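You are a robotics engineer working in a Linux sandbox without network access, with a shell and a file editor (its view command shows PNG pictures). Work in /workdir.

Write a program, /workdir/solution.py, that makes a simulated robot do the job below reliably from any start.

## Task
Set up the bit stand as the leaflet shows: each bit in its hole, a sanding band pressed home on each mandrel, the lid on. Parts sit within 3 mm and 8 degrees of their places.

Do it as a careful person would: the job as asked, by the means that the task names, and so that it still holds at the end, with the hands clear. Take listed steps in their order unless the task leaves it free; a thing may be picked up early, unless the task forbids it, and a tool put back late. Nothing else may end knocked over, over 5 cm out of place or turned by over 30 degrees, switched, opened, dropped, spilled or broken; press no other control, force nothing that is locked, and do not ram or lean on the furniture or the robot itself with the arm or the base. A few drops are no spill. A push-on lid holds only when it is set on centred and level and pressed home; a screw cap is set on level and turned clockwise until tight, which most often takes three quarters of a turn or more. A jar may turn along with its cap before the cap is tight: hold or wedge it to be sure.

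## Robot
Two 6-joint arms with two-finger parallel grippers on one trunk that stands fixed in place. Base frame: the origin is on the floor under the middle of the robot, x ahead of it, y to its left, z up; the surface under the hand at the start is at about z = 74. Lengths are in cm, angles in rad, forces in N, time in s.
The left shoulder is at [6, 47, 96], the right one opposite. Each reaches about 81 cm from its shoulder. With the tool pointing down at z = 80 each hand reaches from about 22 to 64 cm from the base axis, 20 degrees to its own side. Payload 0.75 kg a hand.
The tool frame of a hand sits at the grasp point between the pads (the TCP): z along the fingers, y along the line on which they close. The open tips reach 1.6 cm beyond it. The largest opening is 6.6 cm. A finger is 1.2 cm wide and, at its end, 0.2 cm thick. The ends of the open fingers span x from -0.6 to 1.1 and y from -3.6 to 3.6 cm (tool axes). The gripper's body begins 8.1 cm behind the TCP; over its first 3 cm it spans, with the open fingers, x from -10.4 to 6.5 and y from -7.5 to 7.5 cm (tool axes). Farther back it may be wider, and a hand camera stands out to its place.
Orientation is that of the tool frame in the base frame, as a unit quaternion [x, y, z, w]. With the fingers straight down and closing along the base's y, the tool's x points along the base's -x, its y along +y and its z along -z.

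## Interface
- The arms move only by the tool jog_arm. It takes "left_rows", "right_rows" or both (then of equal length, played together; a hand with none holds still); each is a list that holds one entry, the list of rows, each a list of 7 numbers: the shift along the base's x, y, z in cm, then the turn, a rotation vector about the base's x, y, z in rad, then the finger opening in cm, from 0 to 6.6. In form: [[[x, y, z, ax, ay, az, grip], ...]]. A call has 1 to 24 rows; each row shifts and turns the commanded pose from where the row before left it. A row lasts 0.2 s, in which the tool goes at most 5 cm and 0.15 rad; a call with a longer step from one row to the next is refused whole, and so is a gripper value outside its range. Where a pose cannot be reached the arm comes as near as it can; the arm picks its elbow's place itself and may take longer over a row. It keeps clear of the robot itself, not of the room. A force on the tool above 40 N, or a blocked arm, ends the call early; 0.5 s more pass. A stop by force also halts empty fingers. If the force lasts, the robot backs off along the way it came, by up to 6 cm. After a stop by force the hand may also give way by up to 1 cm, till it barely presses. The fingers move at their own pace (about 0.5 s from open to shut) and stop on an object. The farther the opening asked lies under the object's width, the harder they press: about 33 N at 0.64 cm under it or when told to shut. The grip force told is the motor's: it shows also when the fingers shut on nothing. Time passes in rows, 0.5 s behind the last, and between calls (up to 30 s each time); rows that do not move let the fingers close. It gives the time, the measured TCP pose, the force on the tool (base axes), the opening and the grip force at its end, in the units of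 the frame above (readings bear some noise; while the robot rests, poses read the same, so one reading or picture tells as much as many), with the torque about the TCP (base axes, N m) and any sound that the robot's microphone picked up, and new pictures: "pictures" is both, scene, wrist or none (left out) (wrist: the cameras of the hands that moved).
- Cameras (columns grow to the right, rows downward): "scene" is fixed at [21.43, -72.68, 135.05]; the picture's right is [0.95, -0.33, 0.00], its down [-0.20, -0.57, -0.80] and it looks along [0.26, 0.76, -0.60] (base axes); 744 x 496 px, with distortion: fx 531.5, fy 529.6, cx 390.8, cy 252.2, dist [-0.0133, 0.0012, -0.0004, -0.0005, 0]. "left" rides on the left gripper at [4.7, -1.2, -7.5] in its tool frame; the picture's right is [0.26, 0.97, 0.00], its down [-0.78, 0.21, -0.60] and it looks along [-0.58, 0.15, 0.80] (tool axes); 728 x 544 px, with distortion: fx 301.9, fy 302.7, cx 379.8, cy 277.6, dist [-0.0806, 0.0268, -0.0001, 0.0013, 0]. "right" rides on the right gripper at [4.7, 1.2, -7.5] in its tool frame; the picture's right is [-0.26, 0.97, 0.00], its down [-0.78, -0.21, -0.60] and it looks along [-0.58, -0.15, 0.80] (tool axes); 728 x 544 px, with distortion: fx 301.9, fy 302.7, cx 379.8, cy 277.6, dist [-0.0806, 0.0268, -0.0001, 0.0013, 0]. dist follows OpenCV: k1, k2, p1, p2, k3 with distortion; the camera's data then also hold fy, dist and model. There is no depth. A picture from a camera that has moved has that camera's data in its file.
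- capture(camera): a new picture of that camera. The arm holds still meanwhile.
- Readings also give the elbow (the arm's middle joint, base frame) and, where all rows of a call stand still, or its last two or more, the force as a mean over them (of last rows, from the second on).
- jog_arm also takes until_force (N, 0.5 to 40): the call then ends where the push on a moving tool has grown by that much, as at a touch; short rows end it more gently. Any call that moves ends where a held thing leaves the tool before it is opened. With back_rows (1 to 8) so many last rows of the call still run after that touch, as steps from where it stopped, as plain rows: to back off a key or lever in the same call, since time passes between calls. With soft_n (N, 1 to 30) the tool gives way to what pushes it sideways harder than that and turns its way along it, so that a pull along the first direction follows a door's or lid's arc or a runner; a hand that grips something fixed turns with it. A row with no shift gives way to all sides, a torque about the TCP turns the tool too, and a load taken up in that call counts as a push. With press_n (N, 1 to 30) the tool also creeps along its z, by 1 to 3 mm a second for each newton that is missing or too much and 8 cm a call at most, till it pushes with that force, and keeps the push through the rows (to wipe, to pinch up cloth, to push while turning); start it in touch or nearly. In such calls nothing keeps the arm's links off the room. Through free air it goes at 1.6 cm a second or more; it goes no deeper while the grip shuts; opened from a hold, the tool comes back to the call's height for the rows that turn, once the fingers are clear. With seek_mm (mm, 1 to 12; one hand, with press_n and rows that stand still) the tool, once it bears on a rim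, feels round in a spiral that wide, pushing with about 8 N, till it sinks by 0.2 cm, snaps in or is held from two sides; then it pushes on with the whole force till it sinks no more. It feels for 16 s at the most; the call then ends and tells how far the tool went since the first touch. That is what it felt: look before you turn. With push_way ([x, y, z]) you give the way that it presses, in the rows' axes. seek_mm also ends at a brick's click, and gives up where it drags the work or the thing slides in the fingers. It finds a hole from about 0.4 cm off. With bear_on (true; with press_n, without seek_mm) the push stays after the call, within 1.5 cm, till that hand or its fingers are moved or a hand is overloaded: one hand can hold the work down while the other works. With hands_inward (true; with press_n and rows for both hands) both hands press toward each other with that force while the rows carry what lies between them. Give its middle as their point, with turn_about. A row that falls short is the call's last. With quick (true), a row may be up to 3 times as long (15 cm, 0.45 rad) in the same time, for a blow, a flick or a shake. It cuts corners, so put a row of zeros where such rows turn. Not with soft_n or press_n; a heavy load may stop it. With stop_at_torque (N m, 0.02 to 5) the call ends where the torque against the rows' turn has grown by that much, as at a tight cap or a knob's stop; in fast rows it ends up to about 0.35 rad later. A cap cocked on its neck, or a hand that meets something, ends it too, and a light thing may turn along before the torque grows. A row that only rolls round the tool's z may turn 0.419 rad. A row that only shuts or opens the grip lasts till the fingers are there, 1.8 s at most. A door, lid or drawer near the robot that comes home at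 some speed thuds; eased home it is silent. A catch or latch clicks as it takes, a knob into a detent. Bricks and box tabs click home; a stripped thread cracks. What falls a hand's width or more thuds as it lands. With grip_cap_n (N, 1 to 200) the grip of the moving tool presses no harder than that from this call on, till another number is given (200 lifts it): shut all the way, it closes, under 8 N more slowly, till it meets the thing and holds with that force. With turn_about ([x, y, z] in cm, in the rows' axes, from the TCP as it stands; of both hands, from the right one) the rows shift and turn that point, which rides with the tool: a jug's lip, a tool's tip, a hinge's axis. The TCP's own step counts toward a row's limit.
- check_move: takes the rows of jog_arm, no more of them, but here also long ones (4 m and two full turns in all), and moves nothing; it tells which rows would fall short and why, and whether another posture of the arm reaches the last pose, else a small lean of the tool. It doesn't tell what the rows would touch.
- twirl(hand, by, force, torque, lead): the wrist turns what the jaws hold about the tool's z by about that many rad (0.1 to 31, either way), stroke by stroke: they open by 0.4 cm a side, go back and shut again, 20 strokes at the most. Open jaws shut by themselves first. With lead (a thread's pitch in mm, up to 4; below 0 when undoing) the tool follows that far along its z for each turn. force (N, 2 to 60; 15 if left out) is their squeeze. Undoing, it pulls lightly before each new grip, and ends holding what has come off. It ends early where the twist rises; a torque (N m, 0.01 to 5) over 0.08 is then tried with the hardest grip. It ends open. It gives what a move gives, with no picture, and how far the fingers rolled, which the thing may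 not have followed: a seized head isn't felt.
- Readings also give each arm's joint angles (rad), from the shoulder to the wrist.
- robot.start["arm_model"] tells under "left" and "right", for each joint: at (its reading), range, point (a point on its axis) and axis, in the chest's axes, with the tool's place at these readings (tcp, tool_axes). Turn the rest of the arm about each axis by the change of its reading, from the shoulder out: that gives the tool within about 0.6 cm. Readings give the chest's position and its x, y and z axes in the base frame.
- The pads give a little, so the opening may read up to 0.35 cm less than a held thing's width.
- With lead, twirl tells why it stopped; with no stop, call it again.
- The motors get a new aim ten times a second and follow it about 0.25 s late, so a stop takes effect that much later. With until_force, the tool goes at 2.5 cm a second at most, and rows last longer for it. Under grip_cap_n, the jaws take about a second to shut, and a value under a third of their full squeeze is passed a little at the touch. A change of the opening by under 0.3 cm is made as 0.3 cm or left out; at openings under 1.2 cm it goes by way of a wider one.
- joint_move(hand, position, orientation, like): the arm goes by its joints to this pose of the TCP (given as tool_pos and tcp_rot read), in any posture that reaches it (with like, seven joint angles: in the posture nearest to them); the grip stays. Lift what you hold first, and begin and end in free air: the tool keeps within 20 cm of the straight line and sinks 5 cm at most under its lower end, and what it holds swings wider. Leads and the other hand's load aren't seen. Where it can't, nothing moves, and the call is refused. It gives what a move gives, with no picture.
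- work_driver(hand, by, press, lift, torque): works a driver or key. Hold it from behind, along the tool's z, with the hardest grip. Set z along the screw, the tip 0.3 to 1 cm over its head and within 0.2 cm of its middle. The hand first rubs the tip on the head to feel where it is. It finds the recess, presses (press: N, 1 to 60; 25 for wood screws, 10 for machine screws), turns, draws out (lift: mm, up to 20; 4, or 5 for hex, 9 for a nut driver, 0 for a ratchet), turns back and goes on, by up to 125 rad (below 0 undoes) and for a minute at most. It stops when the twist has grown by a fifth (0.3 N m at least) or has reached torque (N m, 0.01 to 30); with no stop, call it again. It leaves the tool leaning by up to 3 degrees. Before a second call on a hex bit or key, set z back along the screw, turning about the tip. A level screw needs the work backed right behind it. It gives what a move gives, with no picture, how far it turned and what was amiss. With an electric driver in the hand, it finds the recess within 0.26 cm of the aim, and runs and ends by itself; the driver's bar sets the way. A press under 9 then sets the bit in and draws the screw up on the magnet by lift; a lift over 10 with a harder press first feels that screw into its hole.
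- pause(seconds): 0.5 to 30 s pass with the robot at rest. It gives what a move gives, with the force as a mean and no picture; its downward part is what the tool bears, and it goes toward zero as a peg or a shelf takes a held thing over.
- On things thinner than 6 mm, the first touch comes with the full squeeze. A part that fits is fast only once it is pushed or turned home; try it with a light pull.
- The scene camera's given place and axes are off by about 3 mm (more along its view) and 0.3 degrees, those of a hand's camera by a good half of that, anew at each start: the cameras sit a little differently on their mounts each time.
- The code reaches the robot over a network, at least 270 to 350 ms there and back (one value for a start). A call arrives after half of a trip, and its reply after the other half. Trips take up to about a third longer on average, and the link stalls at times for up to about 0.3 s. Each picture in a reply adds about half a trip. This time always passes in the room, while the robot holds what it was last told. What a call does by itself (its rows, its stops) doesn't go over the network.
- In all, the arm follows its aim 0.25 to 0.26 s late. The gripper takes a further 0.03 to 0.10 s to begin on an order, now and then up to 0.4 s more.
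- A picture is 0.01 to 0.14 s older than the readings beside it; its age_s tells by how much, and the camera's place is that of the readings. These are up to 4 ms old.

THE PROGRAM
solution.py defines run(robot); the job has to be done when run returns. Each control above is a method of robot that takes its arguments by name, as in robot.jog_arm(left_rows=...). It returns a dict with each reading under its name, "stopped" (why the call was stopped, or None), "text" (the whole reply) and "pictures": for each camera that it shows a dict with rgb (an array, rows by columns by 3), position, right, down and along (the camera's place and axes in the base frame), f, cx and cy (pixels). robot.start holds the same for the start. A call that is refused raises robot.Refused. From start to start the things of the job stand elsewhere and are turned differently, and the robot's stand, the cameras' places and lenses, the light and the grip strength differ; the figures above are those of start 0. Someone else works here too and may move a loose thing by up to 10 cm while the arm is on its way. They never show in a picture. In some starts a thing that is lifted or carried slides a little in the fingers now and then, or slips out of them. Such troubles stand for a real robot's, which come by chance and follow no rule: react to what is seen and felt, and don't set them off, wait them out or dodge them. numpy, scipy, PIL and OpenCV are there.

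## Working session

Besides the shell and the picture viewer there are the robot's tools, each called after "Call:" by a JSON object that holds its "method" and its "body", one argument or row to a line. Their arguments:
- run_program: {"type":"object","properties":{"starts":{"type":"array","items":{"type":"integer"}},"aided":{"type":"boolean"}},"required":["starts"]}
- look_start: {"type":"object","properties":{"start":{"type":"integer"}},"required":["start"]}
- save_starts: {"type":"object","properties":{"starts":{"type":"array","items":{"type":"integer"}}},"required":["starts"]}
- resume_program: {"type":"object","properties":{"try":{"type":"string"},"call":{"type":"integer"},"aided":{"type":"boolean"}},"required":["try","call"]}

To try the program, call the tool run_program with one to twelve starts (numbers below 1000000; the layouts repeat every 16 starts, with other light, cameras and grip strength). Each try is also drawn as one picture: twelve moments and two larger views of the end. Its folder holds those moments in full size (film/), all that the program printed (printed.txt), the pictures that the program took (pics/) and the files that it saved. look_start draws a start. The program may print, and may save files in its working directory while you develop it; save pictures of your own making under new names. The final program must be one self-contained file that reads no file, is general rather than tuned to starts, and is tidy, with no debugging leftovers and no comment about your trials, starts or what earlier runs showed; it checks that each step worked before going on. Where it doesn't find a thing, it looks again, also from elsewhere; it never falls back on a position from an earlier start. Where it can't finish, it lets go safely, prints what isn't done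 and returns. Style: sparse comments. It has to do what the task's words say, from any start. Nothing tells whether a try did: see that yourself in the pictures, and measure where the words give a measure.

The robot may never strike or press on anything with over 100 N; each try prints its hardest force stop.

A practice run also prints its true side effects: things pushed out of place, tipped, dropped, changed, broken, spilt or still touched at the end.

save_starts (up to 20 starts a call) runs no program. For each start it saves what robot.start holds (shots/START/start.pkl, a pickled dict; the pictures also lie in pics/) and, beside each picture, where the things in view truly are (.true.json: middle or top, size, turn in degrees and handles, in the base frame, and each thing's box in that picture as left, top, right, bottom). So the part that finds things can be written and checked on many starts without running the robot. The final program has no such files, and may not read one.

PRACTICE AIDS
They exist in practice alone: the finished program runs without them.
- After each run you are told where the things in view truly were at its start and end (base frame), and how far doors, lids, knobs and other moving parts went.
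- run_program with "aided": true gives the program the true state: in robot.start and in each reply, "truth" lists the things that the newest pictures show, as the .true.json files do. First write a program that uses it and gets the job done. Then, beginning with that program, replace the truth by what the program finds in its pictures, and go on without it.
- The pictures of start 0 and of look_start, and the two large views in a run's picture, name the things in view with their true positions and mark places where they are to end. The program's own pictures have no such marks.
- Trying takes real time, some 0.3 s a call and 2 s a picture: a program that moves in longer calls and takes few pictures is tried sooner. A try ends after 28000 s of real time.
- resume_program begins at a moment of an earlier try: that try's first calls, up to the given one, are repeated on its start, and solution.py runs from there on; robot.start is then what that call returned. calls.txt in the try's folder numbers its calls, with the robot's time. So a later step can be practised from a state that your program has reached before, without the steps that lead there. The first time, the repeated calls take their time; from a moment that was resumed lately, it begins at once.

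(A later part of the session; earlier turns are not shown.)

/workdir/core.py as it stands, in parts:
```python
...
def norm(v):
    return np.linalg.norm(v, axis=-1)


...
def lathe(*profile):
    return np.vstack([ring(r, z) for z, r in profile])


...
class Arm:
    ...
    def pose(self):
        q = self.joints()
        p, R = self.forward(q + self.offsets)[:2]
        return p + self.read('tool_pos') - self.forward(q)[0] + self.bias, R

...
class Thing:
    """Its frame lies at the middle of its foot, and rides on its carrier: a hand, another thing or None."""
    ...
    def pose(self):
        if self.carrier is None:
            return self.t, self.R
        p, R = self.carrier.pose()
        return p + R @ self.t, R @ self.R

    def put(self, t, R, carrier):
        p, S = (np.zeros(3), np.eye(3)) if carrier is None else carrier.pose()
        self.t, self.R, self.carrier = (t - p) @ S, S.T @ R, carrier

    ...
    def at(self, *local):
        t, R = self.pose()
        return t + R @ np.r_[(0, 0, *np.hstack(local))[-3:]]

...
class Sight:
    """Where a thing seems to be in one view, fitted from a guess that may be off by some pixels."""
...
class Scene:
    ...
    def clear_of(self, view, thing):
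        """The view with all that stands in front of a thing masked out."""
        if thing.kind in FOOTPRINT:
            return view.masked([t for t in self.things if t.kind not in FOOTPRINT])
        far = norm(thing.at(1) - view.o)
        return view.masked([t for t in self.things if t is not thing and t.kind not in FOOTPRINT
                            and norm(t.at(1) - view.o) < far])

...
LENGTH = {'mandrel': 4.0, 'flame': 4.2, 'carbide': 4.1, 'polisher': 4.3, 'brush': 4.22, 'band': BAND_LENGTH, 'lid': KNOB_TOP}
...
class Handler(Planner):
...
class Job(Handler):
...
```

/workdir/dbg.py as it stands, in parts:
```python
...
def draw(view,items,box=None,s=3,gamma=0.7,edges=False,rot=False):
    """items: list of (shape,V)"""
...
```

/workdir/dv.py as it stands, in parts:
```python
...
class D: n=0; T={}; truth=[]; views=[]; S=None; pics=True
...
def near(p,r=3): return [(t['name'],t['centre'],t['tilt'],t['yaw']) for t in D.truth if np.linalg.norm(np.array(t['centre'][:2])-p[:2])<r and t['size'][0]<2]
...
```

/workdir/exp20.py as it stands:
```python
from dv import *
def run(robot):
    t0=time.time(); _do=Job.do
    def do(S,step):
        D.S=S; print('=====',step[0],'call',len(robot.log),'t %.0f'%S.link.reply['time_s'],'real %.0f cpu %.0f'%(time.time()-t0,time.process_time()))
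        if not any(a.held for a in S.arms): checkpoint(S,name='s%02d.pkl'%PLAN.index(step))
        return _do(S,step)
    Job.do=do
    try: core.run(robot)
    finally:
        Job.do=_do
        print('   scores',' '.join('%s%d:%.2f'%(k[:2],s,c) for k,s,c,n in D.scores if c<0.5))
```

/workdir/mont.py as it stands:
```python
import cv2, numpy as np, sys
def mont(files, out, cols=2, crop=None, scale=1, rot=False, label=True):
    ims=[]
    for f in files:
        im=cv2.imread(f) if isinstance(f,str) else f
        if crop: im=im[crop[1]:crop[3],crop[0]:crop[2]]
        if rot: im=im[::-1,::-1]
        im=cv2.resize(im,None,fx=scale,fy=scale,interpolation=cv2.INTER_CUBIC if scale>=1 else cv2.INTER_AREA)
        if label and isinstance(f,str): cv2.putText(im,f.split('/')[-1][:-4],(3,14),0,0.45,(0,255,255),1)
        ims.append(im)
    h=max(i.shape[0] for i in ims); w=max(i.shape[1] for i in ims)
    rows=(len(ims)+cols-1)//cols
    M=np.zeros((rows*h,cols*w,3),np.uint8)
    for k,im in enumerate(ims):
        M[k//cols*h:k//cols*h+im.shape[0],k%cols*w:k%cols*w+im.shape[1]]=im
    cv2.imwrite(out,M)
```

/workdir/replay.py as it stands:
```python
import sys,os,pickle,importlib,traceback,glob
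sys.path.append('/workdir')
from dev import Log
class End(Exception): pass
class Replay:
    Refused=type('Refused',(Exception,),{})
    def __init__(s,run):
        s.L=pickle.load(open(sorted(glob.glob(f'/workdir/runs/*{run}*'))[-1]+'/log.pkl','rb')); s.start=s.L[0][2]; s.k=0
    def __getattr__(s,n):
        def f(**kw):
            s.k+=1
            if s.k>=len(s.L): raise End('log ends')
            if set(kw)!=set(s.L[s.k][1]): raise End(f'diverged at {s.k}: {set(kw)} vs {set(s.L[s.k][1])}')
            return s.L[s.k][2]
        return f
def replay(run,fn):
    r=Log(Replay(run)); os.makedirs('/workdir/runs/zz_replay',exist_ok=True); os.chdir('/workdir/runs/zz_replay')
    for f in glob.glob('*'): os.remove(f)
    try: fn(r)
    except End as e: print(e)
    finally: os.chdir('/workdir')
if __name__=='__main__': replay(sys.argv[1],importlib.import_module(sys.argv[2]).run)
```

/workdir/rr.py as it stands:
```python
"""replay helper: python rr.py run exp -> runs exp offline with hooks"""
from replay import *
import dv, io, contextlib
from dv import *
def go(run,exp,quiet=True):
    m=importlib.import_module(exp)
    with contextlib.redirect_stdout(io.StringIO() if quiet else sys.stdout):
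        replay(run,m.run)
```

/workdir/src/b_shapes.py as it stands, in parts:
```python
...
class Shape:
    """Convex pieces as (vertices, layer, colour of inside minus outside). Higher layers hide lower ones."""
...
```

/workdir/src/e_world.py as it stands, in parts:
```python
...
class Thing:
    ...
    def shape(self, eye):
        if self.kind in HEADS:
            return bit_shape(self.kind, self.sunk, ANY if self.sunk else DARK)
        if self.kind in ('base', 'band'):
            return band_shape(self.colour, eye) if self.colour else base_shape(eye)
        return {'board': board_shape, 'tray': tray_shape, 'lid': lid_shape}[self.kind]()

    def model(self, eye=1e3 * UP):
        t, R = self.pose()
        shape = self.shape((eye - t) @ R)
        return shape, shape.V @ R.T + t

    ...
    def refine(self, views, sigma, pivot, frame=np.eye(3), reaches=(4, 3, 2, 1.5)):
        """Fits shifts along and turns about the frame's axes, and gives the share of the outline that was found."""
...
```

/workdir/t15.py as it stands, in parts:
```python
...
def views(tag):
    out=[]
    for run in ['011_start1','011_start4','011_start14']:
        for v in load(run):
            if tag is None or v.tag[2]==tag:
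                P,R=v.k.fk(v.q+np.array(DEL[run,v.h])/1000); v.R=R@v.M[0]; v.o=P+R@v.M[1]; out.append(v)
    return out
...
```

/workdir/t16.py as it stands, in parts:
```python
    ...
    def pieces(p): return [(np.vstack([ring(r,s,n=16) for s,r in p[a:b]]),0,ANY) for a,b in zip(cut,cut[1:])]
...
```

View /workdir/v/a.png

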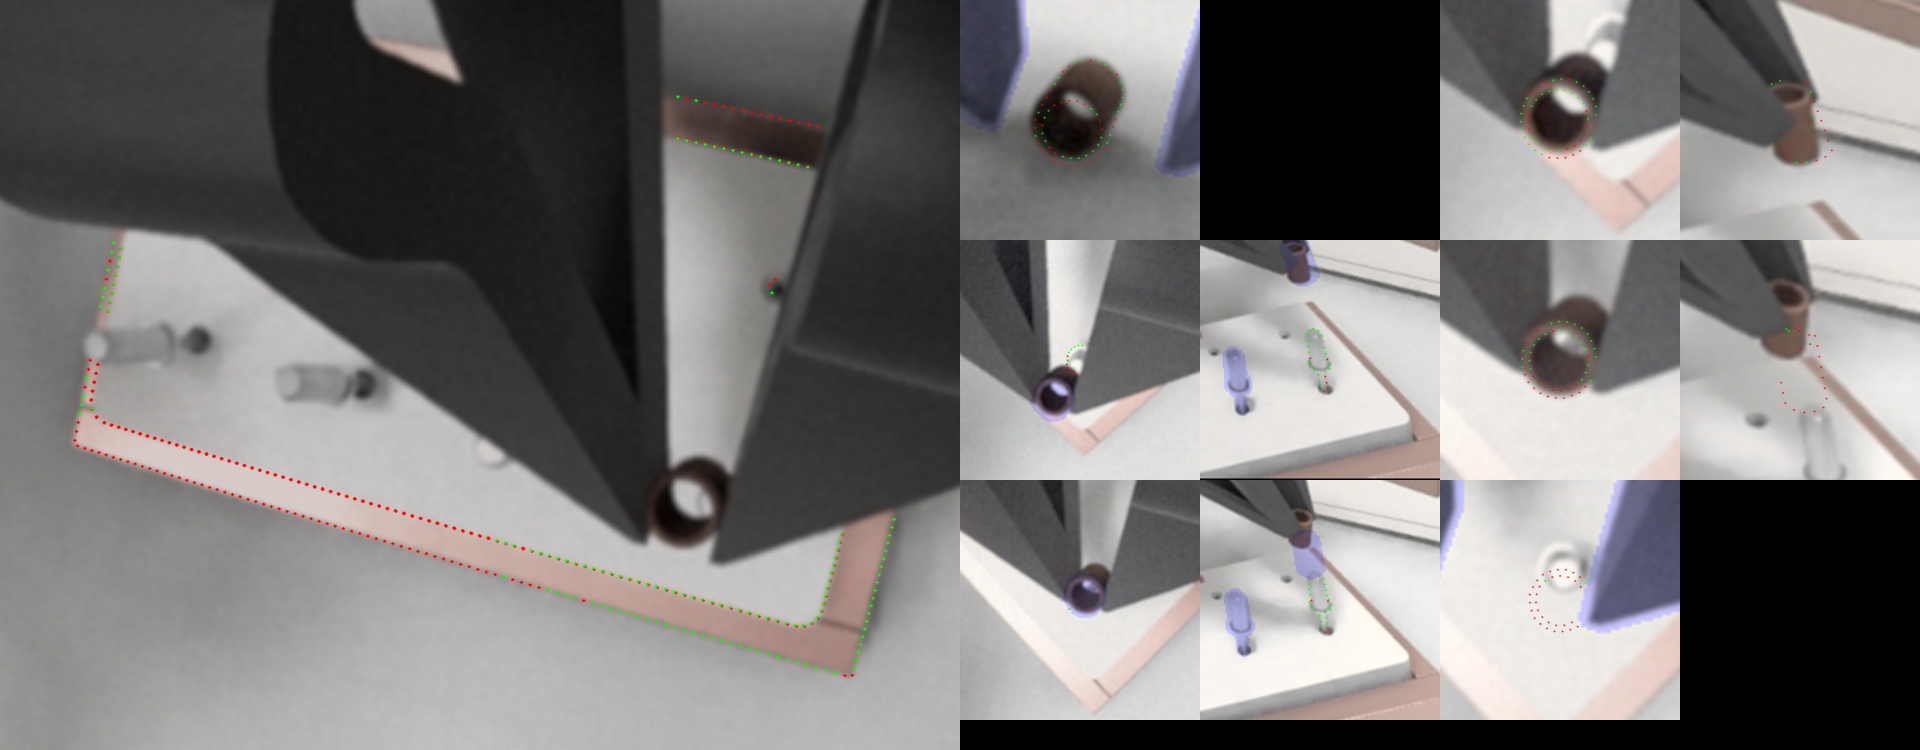

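```bash
cd /workdir && cat > dump.py <<'E'
from rr import *
import core
D.pics=False
cases={'lying':[],'hold':[],'shown':[],'align':[],'base':[]}
def slim(v):
    v=copy.copy(v); side=v.arm.side; v.arm=None; v.side=side; v.__dict__.pop('tints',None); v.rgb=v.rgb.astype(np.float16); return v
def free(th):
    t=copy.copy(th); t.put(*th.pose(),None); return t
run=None
_r=Thing.refine
def r(th,views,sigma,*a,**k):
    if th.kind=='band' and list(sigma)==[0.15, 0.15, 0.01, 0, 0, 0.1]: cases['lying'].append((run,slim(views[0]),free(th),views[0].arm.pose(),near(th.at(.65),1.5)))
    return _r(th,views,sigma,*a,**k)
Thing.refine=r
_m=Handler.measure_hold
def m(arm,views):
    th=arm.held; cases['hold'].append((run,[slim(v) for v in views],free(th),arm.pose(),near(th.at(LENGTH[th.kind]/2),1.5))); return _m(arm,views)
Handler.measure_hold=staticmethod(m)
_s=Job.shown
def s(S,th,views):
    cases['shown'].append((run,[slim(S.clear_of(v,th)) for v in views],free(th),near(th.at(LENGTH[th.kind]/2),1.0))); return _s(S,th,views)
Job.shown=s
_g=Sight.__init__
def g(s,view,th,search,sigma):
    _g(s,view,th,search,sigma)
    if th.kind=='base' and s.score<.5 and s.count>0: cases['base'].append((run,slim(view),free(th),search,sigma,s.score))
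Sight.__init__=g
for run in sys.argv[2:]:
    go(run,'exp20'); print(run,{k:len(v) for k,v in cases.items()})
pickle.dump(cases,open('/workdir/v/'+sys.argv[1]+'.pkl','wb'))
E
(python dump.py c47a 047_start2 047_start4 047_start5 & python dump.py c47b 047_start6 047_start7 047_start8; wait) 2>&1 | tail; ls -la v/c47*
```

```text
047_start6 {'lying': 7, 'hold': 28, 'shown': 8, 'align': 0, 'base': 10}
047_start7 {'lying': 15, 'hold': 43, 'shown': 15, 'align': 0, 'base': 41}
047_start8 {'lying': 32, 'hold': 72, 'shown': 25, 'align': 0, 'base': 94}
047_start2 {'lying': 12, 'hold': 39, 'shown': 8, 'align': 0, 'base': 33}
047_start4 {'lying': 21, 'hold': 59, 'shown': 12, 'align': 0, 'base': 58}
047_start5 {'lying': 33, 'hold': 90, 'shown': 36, 'align': 0, 'base': 75}
-rw-r--r-- 1 agent agent 946569006 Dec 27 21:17 v/c47a.pkl
-rw-r--r-- 1 agent agent 861590077 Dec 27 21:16 v/c47b.pkl
```

```bash
cd /workdir && cat > cs.py <<'E'
from dv import *
from mont import mont
import pickle,io,contextlib
D.pics=False
def load(kind,names=('c47a','c47b')):
    out=[]
    for n in names:
        f=f'v/{n}_{kind}.pkl'
        out+=pickle.load(open(f,'rb'))
    for c in out:
        for v in (c[1] if isinstance(c[1],list) else [c[1]]): v.rgb=v.rgb.astype(np.float32)
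    return out
quiet=lambda: contextlib.redirect_stdout(io.StringIO())
E
python - <<'E'
import pickle,os,core
for n in ('c47a','c47b'):
    C=pickle.load(open(f'v/{n}.pkl','rb'))
    for k,v in C.items(): pickle.dump(v,open(f'v/{n}_{k}.pkl','wb'))
    os.remove(f'v/{n}.pkl')
E
cat > t56.py <<'E'
from cs import *
ims=[];sc=[]
for k,(run,v,th,(p,R),T) in enumerate(load('lying')):
    t0=th.at(.65)
    with quiet(): s=th.refine([v],[0.15, 0.15, 0.01, 0, 0, 0.1],.65,reaches=(8,6,4,3,2,1.5))
    sc.append(s)
    if s<.5:
        im=dbg.draw(v,[th.model(v.o)],35,3.4,rot=True,gamma=.55); cv2.putText(im,'%d %s %.2f'%(k,run[-1],s),(3,14),0,.5,(0,255,255)); ims.append(im)
print(np.round(sc,2))
mont(ims[:32],'v/a.png',8)
E
python t56.py
```

```text
[0.87 0.57 0.58 0.59 0.48 0.47 0.42 0.59 0.55 0.56 0.56 0.58 0.76 0.79 0.75 0.52 0.33 0.23 0.31 0.27 0.31 0.59 0.46 0.42 0.4  0.58 0.35 0.55 0.38 0.86 0.59 0.22 0.1  0.85 0.83 0.69 0.7  0.71 0.64
 0.58 0.66 0.5  0.47 0.5  0.72 0.63 0.58 0.54 0.66 0.57 0.48 0.33 0.38 0.5  0.43 0.45 0.36 0.58 0.43 0.37 0.3  0.59 0.48 0.39 0.31]
```

View /workdir/v/a.png

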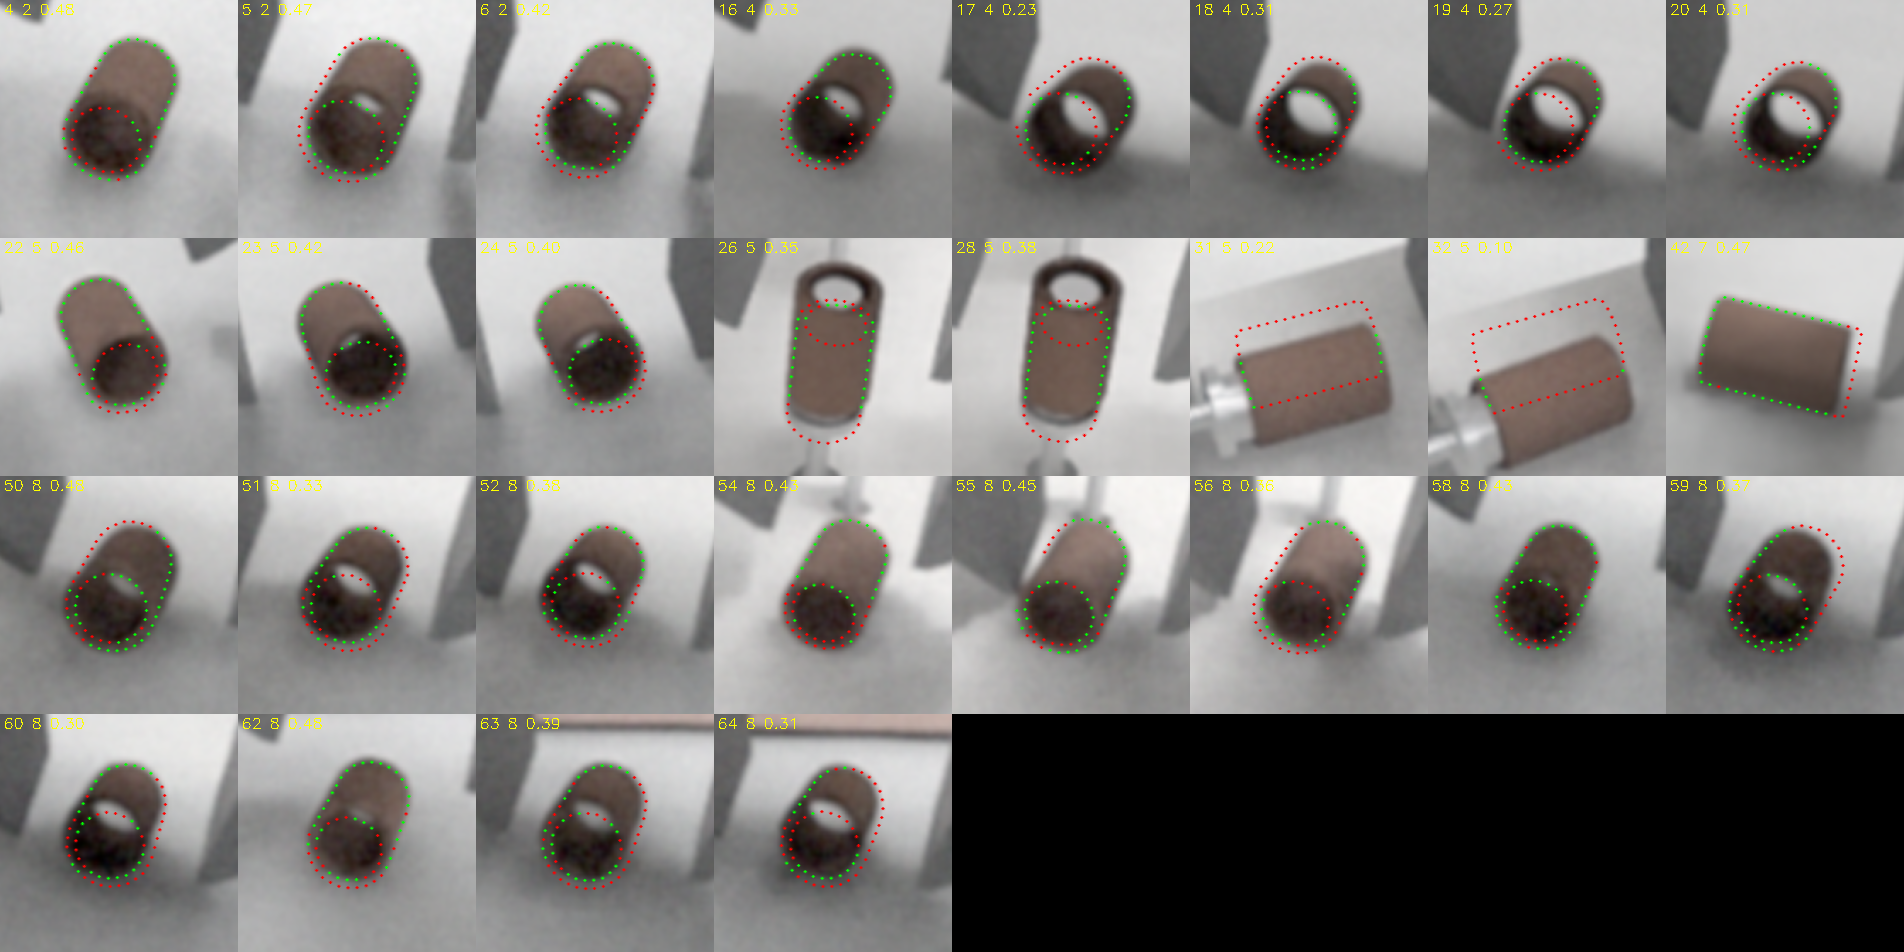

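```bash
cd /workdir && cat > t57.py <<'E'
from cs import *
C=[c for k,c in enumerate(load('lying')) if not 26<=k<=32]
for gam in (1,1.5,2.2):
  out=[]
  for run,v,th,(p,R),T in C[::2]:
    v=copy.copy(v); v.rgb=190*(v.rgb/190)**gam
    t,S=th.pose(); c=th.at(.65); sh=Shape(th.shape(UP).pieces[:1])
    def pl(x): return (lathe((0,.4+x[4]),(1.3,.4+x[4]))@S.T+t-c)@rz(x[3]).T+c+x[:3]
    x,s,cov,n=fit([v],sh,pl,[.15,.15,.01,.1,.05],reaches=(8,6,4,3,2,1.5),step=1.5)
    out.append((x[4]*10,s,norm(v.o-c)))
  out=np.array(out); print(gam,out.mean(0),out.std(0)); print(out[:,0])
print(out[:,2].round())
E
python t57.py
```

```text
1 [-0.1   0.58 10.9 ] [0.19 0.17 1.44]
[ 0.05 -0.12 -0.08 -0.39  0.17 -0.3   0.05  0.01  0.03 -0.37 -0.36 -0.1  -0.26  0.1   0.02  0.11 -0.02  0.19  0.09  0.09 -0.19 -0.04 -0.42 -0.08 -0.23 -0.07 -0.35 -0.08 -0.46]
1.5 [-0.05  0.33 10.9 ] [0.3  0.2  1.44]
[ 0.07 -0.35 -0.34 -0.32  0.05 -0.53  0.26  0.12  0.1   0.   -0.03 -0.25 -0.38  0.09 -0.21  0.48 -0.02  0.47  0.33  0.26  0.01 -0.07 -0.37 -0.4  -0.82  0.24 -0.02  0.17 -0.07]
2.2 [ 0.02  0.22 10.9 ] [0.44 0.16 1.44]
[-0.62  0.34  0.12 -0.06  0.9   0.44 -0.02  0.23  0.01  0.13 -0.01 -0.37  0.2  -0.63 -0.29  0.07 -0.1   0.62  0.49  0.18  0.24  0.3   0.11 -0.81 -0.97 -0.63 -0.23  0.5   0.43]
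[14. 10. 10. 10. 10.  9. 13. 10. 11. 10. 10. 11. 10. 14. 10. 11. 10. 11. 10. 10. 10. 11. 10. 14. 11. 13. 10. 13. 10.]
```

```bash
cd /workdir && ls && wc -l src/*.py && cat solution.py && cat src/a_geometry.py src/b_shapes.py
```

```text
__pycache__
build.py
core.py
cs.py
data.py
dbg.py
dev.py
dump.py
dv.py
ed.py
exp1.py
exp10.py
exp11.py
exp12.py
exp13.py
exp14.py
exp15.py
exp16.py
exp17.py
exp18.py
exp19.py
exp2.py
exp20.py
exp3.py
exp4.py
exp5.py
exp6.py
exp7.py
exp8.py
exp9.py
geo.py
kin.py
mont.py
p1.py
p2.py
pics
plot.py
pnp.pkl
replay.py
rr.py
runs
shots
show.py
sm.sh
solution.py
src
start0
sv.py
t1.py
t10.py
t11.py
t12.py
t13.py
t14.py
t15.py
t16.py
t2.py
t20.py
t21.py
t22.py
t23.py
t24.py
t25.py
t26.py
t27.py
t28.py
t29.py
t3.py
t30.py
t31.py
t32.py
t33.py
t34.py
t35.py
t36.py
t37.py
t38.py
t39.py
t4.py
t40.py
t41.py
t42.py
t43.py
t44.py
t45.py
t46.py
t47.py
t48.py
t49.py
t5.py
t50.py
t51.py
t52.py
t53.py
t54.py
t55.py
t56.py
t57.py
t6.py
t7.py
t8.py
t9.py
v
vis.py
zoom.py
   89 src/a_geometry.py
  134 src/b_shapes.py
  164 src/c_view.py
  232 src/d_arm.py
  170 src/e_world.py
  139 src/f_find.py
  330 src/g_scene.py
  419 src/h_handling.py
  164 src/i_job.py
 1841 total
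import sys, traceback; sys.path.append('/workdir')
from dev import Log
import exp20 as exp
def run(robot):
    robot=Log(robot); out=sys.stdout; sys.stdout=open('out.txt','w',buffering=1)
    try: exp.run(robot)
    except Exception: traceback.print_exc(file=sys.stdout)
    finally: robot.save(); sys.stdout.close(); sys.stdout=out
"""Sets up the bit stand: mandrels, sanding bands, the other bits, then the lid."""
import contextlib
import copy
import functools
import itertools

import cv2
import numpy as np
from scipy.optimize import linear_sum_assignment
from scipy.spatial import ConvexHull, cKDTree
from scipy.spatial.transform import Rotation

TABLE = 74.0
UP = np.array([0.0, 0.0, 1.0])


# ---------------------------------------------------------------- geometry

def norm(v):
    return np.linalg.norm(v, axis=-1)


def unit(v):
    return v / np.maximum(norm(v), 1e-12)[..., None]


def turn(v):
    return cv2.Rodrigues(np.asarray(v, float))[0]


def rotvec(R):
    return Rotation.from_matrix(R).as_rotvec()


def rz(a):
    c, s = np.cos(a), np.sin(a)
    return np.array([[c, -s, 0], [s, c, 0], [0, 0, 1.0]])


def ry(a):
    c, s = np.cos(a), np.sin(a)
    return np.array([[c, 0, s], [0, 1.0, 0], [-s, 0, c]])


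def wrap(a, period=2 * np.pi):
    return (a + period / 2) % period - period / 2


def bearing(v):
    return np.arctan2(v[1], v[0])


def swing(a, b):
    """The smallest rotation that takes direction a to direction b."""
    axis = np.cross(unit(a), unit(b))
    if norm(axis) < 1e-9:
        return np.eye(3) if a @ b > 0 else np.diag([1.0, -1, -1])
    return turn(unit(axis) * np.arctan2(norm(axis), unit(a) @ unit(b)))


def stance(azimuth, tilt, over=False):
    """Tool pointing down, leant toward an azimuth, with its camera under the fingers or over them."""
    R = rz(azimuth) @ ry(np.pi - tilt)
    return R @ rz(np.pi) if over else R


def crosses(eye, points, planes):
    """Whether the lines of sight to points pass through a convex solid."""
    a, b = planes[:, :3] @ eye + planes[:, 3], points @ planes[:, :3].T + planes[:, 3]
    share = a / (a - b + 1e-12)
    return np.where(a > 0, np.where(b > 0, 2, share), 0).max(1) < np.where((a <= 0) & (b > 0), share, 1).min(1)


def ring(r, z, at=(0, 0), n=16):
    a = np.arange(n) * 2 * np.pi / n
    return np.c_[at[0] + r * np.cos(a), at[1] + r * np.sin(a), np.full(n, z)]


def slab(a, b, heights, corner=0.01, at=(0, 0)):
    t = np.linspace(0, np.pi / 2, 5)
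    rim = np.vstack([np.c_[sx * (a - corner + corner * np.cos(t)), sy * (b - corner + corner * np.sin(t))]
                     for sx in (1, -1) for sy in (1, -1)]) + at
    return np.vstack([np.c_[rim, np.full(len(rim), z)] for z in heights])


def lathe(*profile):
    return np.vstack([ring(r, z) for z, r in profile])


# ---------------------------------------------------------------- shapes of things

class Shape:
    """Convex pieces as (vertices, layer, colour of inside minus outside). Higher layers hide lower ones."""

    def __init__(self, pieces):
        self.pieces = pieces
        self.V = np.vstack([p[0] for p in pieces])
        self.first = np.cumsum([0] + [len(p[0]) for p in pieces])
        self.sharp = np.ones(len(self.V))


ANY = np.zeros(3)
BRIGHT = unit(np.ones(3))
DARK = -BRIGHT
COPPER = unit(np.array([1, -0.4, -0.6]))
LABEL = unit(np.array([0.1, -1, -0.5]))

RIM, SEAT, DECK = 1.81, 1.9, 2.6
FOAM = 2.4
TRAY = 0.8
LID_TOP, KNOB_TOP = 4.2, 5.8
BAND_LENGTH, BAND_RADIUS = 1.3, 0.4
FLANGE = 2.74
SHANK = 0.1175
BACK_ROW = [(x, 1.7) for x in (-5.1, -1.7, 1.7, 5.1)]
FRONT_ROW = [(x, -1.7) for x in (-5.1, -1.7, 1.7, 5.1)]
SLOTS = [(x, y) for y in (2, -2) for x in (-5.4, -1.8, 1.8, 5.4)]
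PEGS = [(x, -5.8) for x in (-5.4, -1.8, 1.8, 5.4)]

# The leaflet's plan, left to right as seen from the label.
BAND_ORDER = ['brown', 'yellow', 'pink', 'blue']
BIT_ORDER = ['flame', 'carbide', 'polisher', 'brush']

# Logarithms of red and of blue over green.
TINTS = {'brown': (0.29, -0.15), 'yellow': (0.14, -0.89), 'pink': (0.34, 0.11), 'blue': (-0.32, 0.29),
         'lid': (0.2, -0.06), 'label': (0.54, 0.18), 'carbide': (0.21, -0.84), 'polisher': (-0.68, -0.3),
         'brush': (0.33, 0.56), 'flame': (0.013, -0.024), 'mandrel': (-0.003, 0.006)}

HEADS = {
    'mandrel': [lathe((2.66, 0.41), (FLANGE, 0.41)), lathe((FLANGE, 0.305), (3.78, 0.305), (4.0, 0.228))],
    'flame': [lathe((2.72, 0.13), (2.99, 0.29), (3.3, 0.325), (3.72, 0.25), (4.06, 0.15), (4.2, 0.03))],
    'carbide': [lathe((2.8, 0.35), (4.02, 0.35), (4.1, 0.28))],
    'polisher': [lathe((2.7, 0.35), (2.96, 0.47), (3.53, 0.41), (4.04, 0.25), (4.3, 0.13))],
    'brush': [lathe((2.7, 0.22), (4.22, 0.49))],
}


def bit_shape(kind, sunk=0.0, shank=DARK):
    return Shape([(lathe((sunk, SHANK), (2.75, SHANK)), 0, shank)] + [(V, 0, ANY) for V in HEADS[kind]])


def band_shape(colour, eye):
    end = BAND_LENGTH if eye[2] > 0 else 0
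    rgb = np.exp(np.insert(TINTS[colour], 1, 0))
    pieces = [(lathe((0, BAND_RADIUS), (BAND_LENGTH, BAND_RADIUS)), 0, 2 * unit(rgb - rgb.mean()))]
    if abs(unit(eye - end * UP)[2]) > 0.45:
        pieces.append((ring(0.32, end), 1, ANY))
    return Shape(pieces)


def bore(at, eye):
    """The dark of a countersunk hole as it shows from the eye, drawn on the deck."""
    P = ring(0.136, DECK - 0.135, at, 12)
    P += (eye - P) * 0.135 / max(eye[2] - P[0, 2], 0.5)
    d = P[:, :2] - at
    P[:, :2] = at + d * np.minimum(1, 0.275 / norm(d))[:, None]
    return P


def base_shape(eye):
    pieces = [(slab(8, 4.6, (0, RIM)), 0, COPPER),
              (np.vstack([slab(7.15, 3.75, (RIM, DECK - 0.03), 0.4), slab(7.12, 3.72, [DECK], 0.4)]), 1, -COPPER),
              (slab(7.135, 3.735, [DECK - 0.015], 0.4), 2, BRIGHT),
              (slab(1.495, 0.29, [DECK + 0.02], at=(0, -3.1)), 3, LABEL)]
    shape = Shape(pieces + [(bore(h, eye), 3, DARK) for h in BACK_ROW + FRONT_ROW])
    for start in shape.first[:2]:
        shape.sharp[start:start + 20] = 0.05  # shadows blur the lower edges
    return shape


def board_shape():
    return Shape([(slab(9, 5.5, (0, 0.79), 1.0), 0, DARK), (slab(7.2, 3.395, (0.79, FOAM)), 1, DARK),
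                  (slab(7.2, 3.395, [FOAM]), 2, ANY)] + [(ring(0.255, FOAM, s, 12), 3, DARK) for s in SLOTS])


def tray_shape():
    pegs = [(lathe((TRAY, 0.28), (1.2, 0.28)) + [*at, 0], 1, DARK) for at in PEGS]
    return Shape([(slab(9.5, 8.5, (0, TRAY), 1.0), 0, DARK)] + pegs)


def lid_shape():
    neck, head = lathe((LID_TOP, 0.7), (4.8, 0.7)), lathe((4.8, 0.9), (KNOB_TOP - 0.1, 0.9), (KNOB_TOP, 0.81))
    hood = np.vstack([slab(7.54, 4.14, (0, LID_TOP - 0.17), 0.3), slab(7.38, 3.98, [LID_TOP - 0.01], 0.14)])
    return Shape([(hood, 0, 3 * DARK), (neck, 1, 3 * COPPER), (head, 1, 3 * COPPER)])


def finger_pieces(opening):
    wedge = np.array([[0.85, 0, 1.58], [-0.14, 0, 1.53], [0.85, 0.18, 1.58], [-0.14, 0.18, 1.53],
                      [-2.73, 0.72, -5.57], [-2.73, 2.9, -5.57], [2.05, 0.7, -4.57], [2.05, 2.91, -4.57]])
    boss = np.vstack([ring(1.28, y, (1.45, -5.04))[:, [0, 2, 1]] for y in (0.81, 2.65)])
    block = np.array(list(itertools.product((-2.3, 2.7), (0.8, 2.6), (-5.6, -7.0))))
    return [((V + [0, opening / 2, 0]) * [1, side, 1], 0, DARK) for side in (-1, 1) for V in (wedge, boss, block)]


def box(x, y, z):
    return np.array(list(itertools.product(x, y, z)), float)


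BODY = [box((-2.8, 2.8), (-7.5, 7.5), (-11, -7.2)), box((2, 6.5), (-3, 3), (-11, -7)),
        box((-10.4, -2), (-2.8, 2.8), (-14, -8.1)), box((-3.5, 3.5), (-4, 4), (-24, -11))]


def hand_shape(opening):
    return Shape(finger_pieces(opening) + [(V, 0, DARK) for V in BODY])


@functools.lru_cache(None)
def hand_cloud(opening):
    """Points over the hand, and the room that each of them should keep."""
    points = []
    for V, _, _ in finger_pieces(opening)[::3]:
        for t in (0, 0.06, 0.14, 0.24, 0.36, 0.5, 0.66, 0.83, 1):
            a, b, c, d = V[:4] * (1 - t) + V[[6, 4, 7, 5]] * t
            points += [a, b, c, d, (c + d) / 2]
    points += [p for V, _, _ in finger_pieces(opening)[1::3] for p in V[::4]]
    for V in BODY:
        low, high = V.min(0), V.max(0)
        grid = box(*[np.linspace(a, b, int((b - a) / 2.2) + 2) for a, b in zip(low, high)])
        points += list(grid[((grid == low) | (grid == high)).any(1)])
    points = np.array(points)
    return points, np.clip(0.1 * (1.5 - points[:, 2]), 0, 0.7)
```

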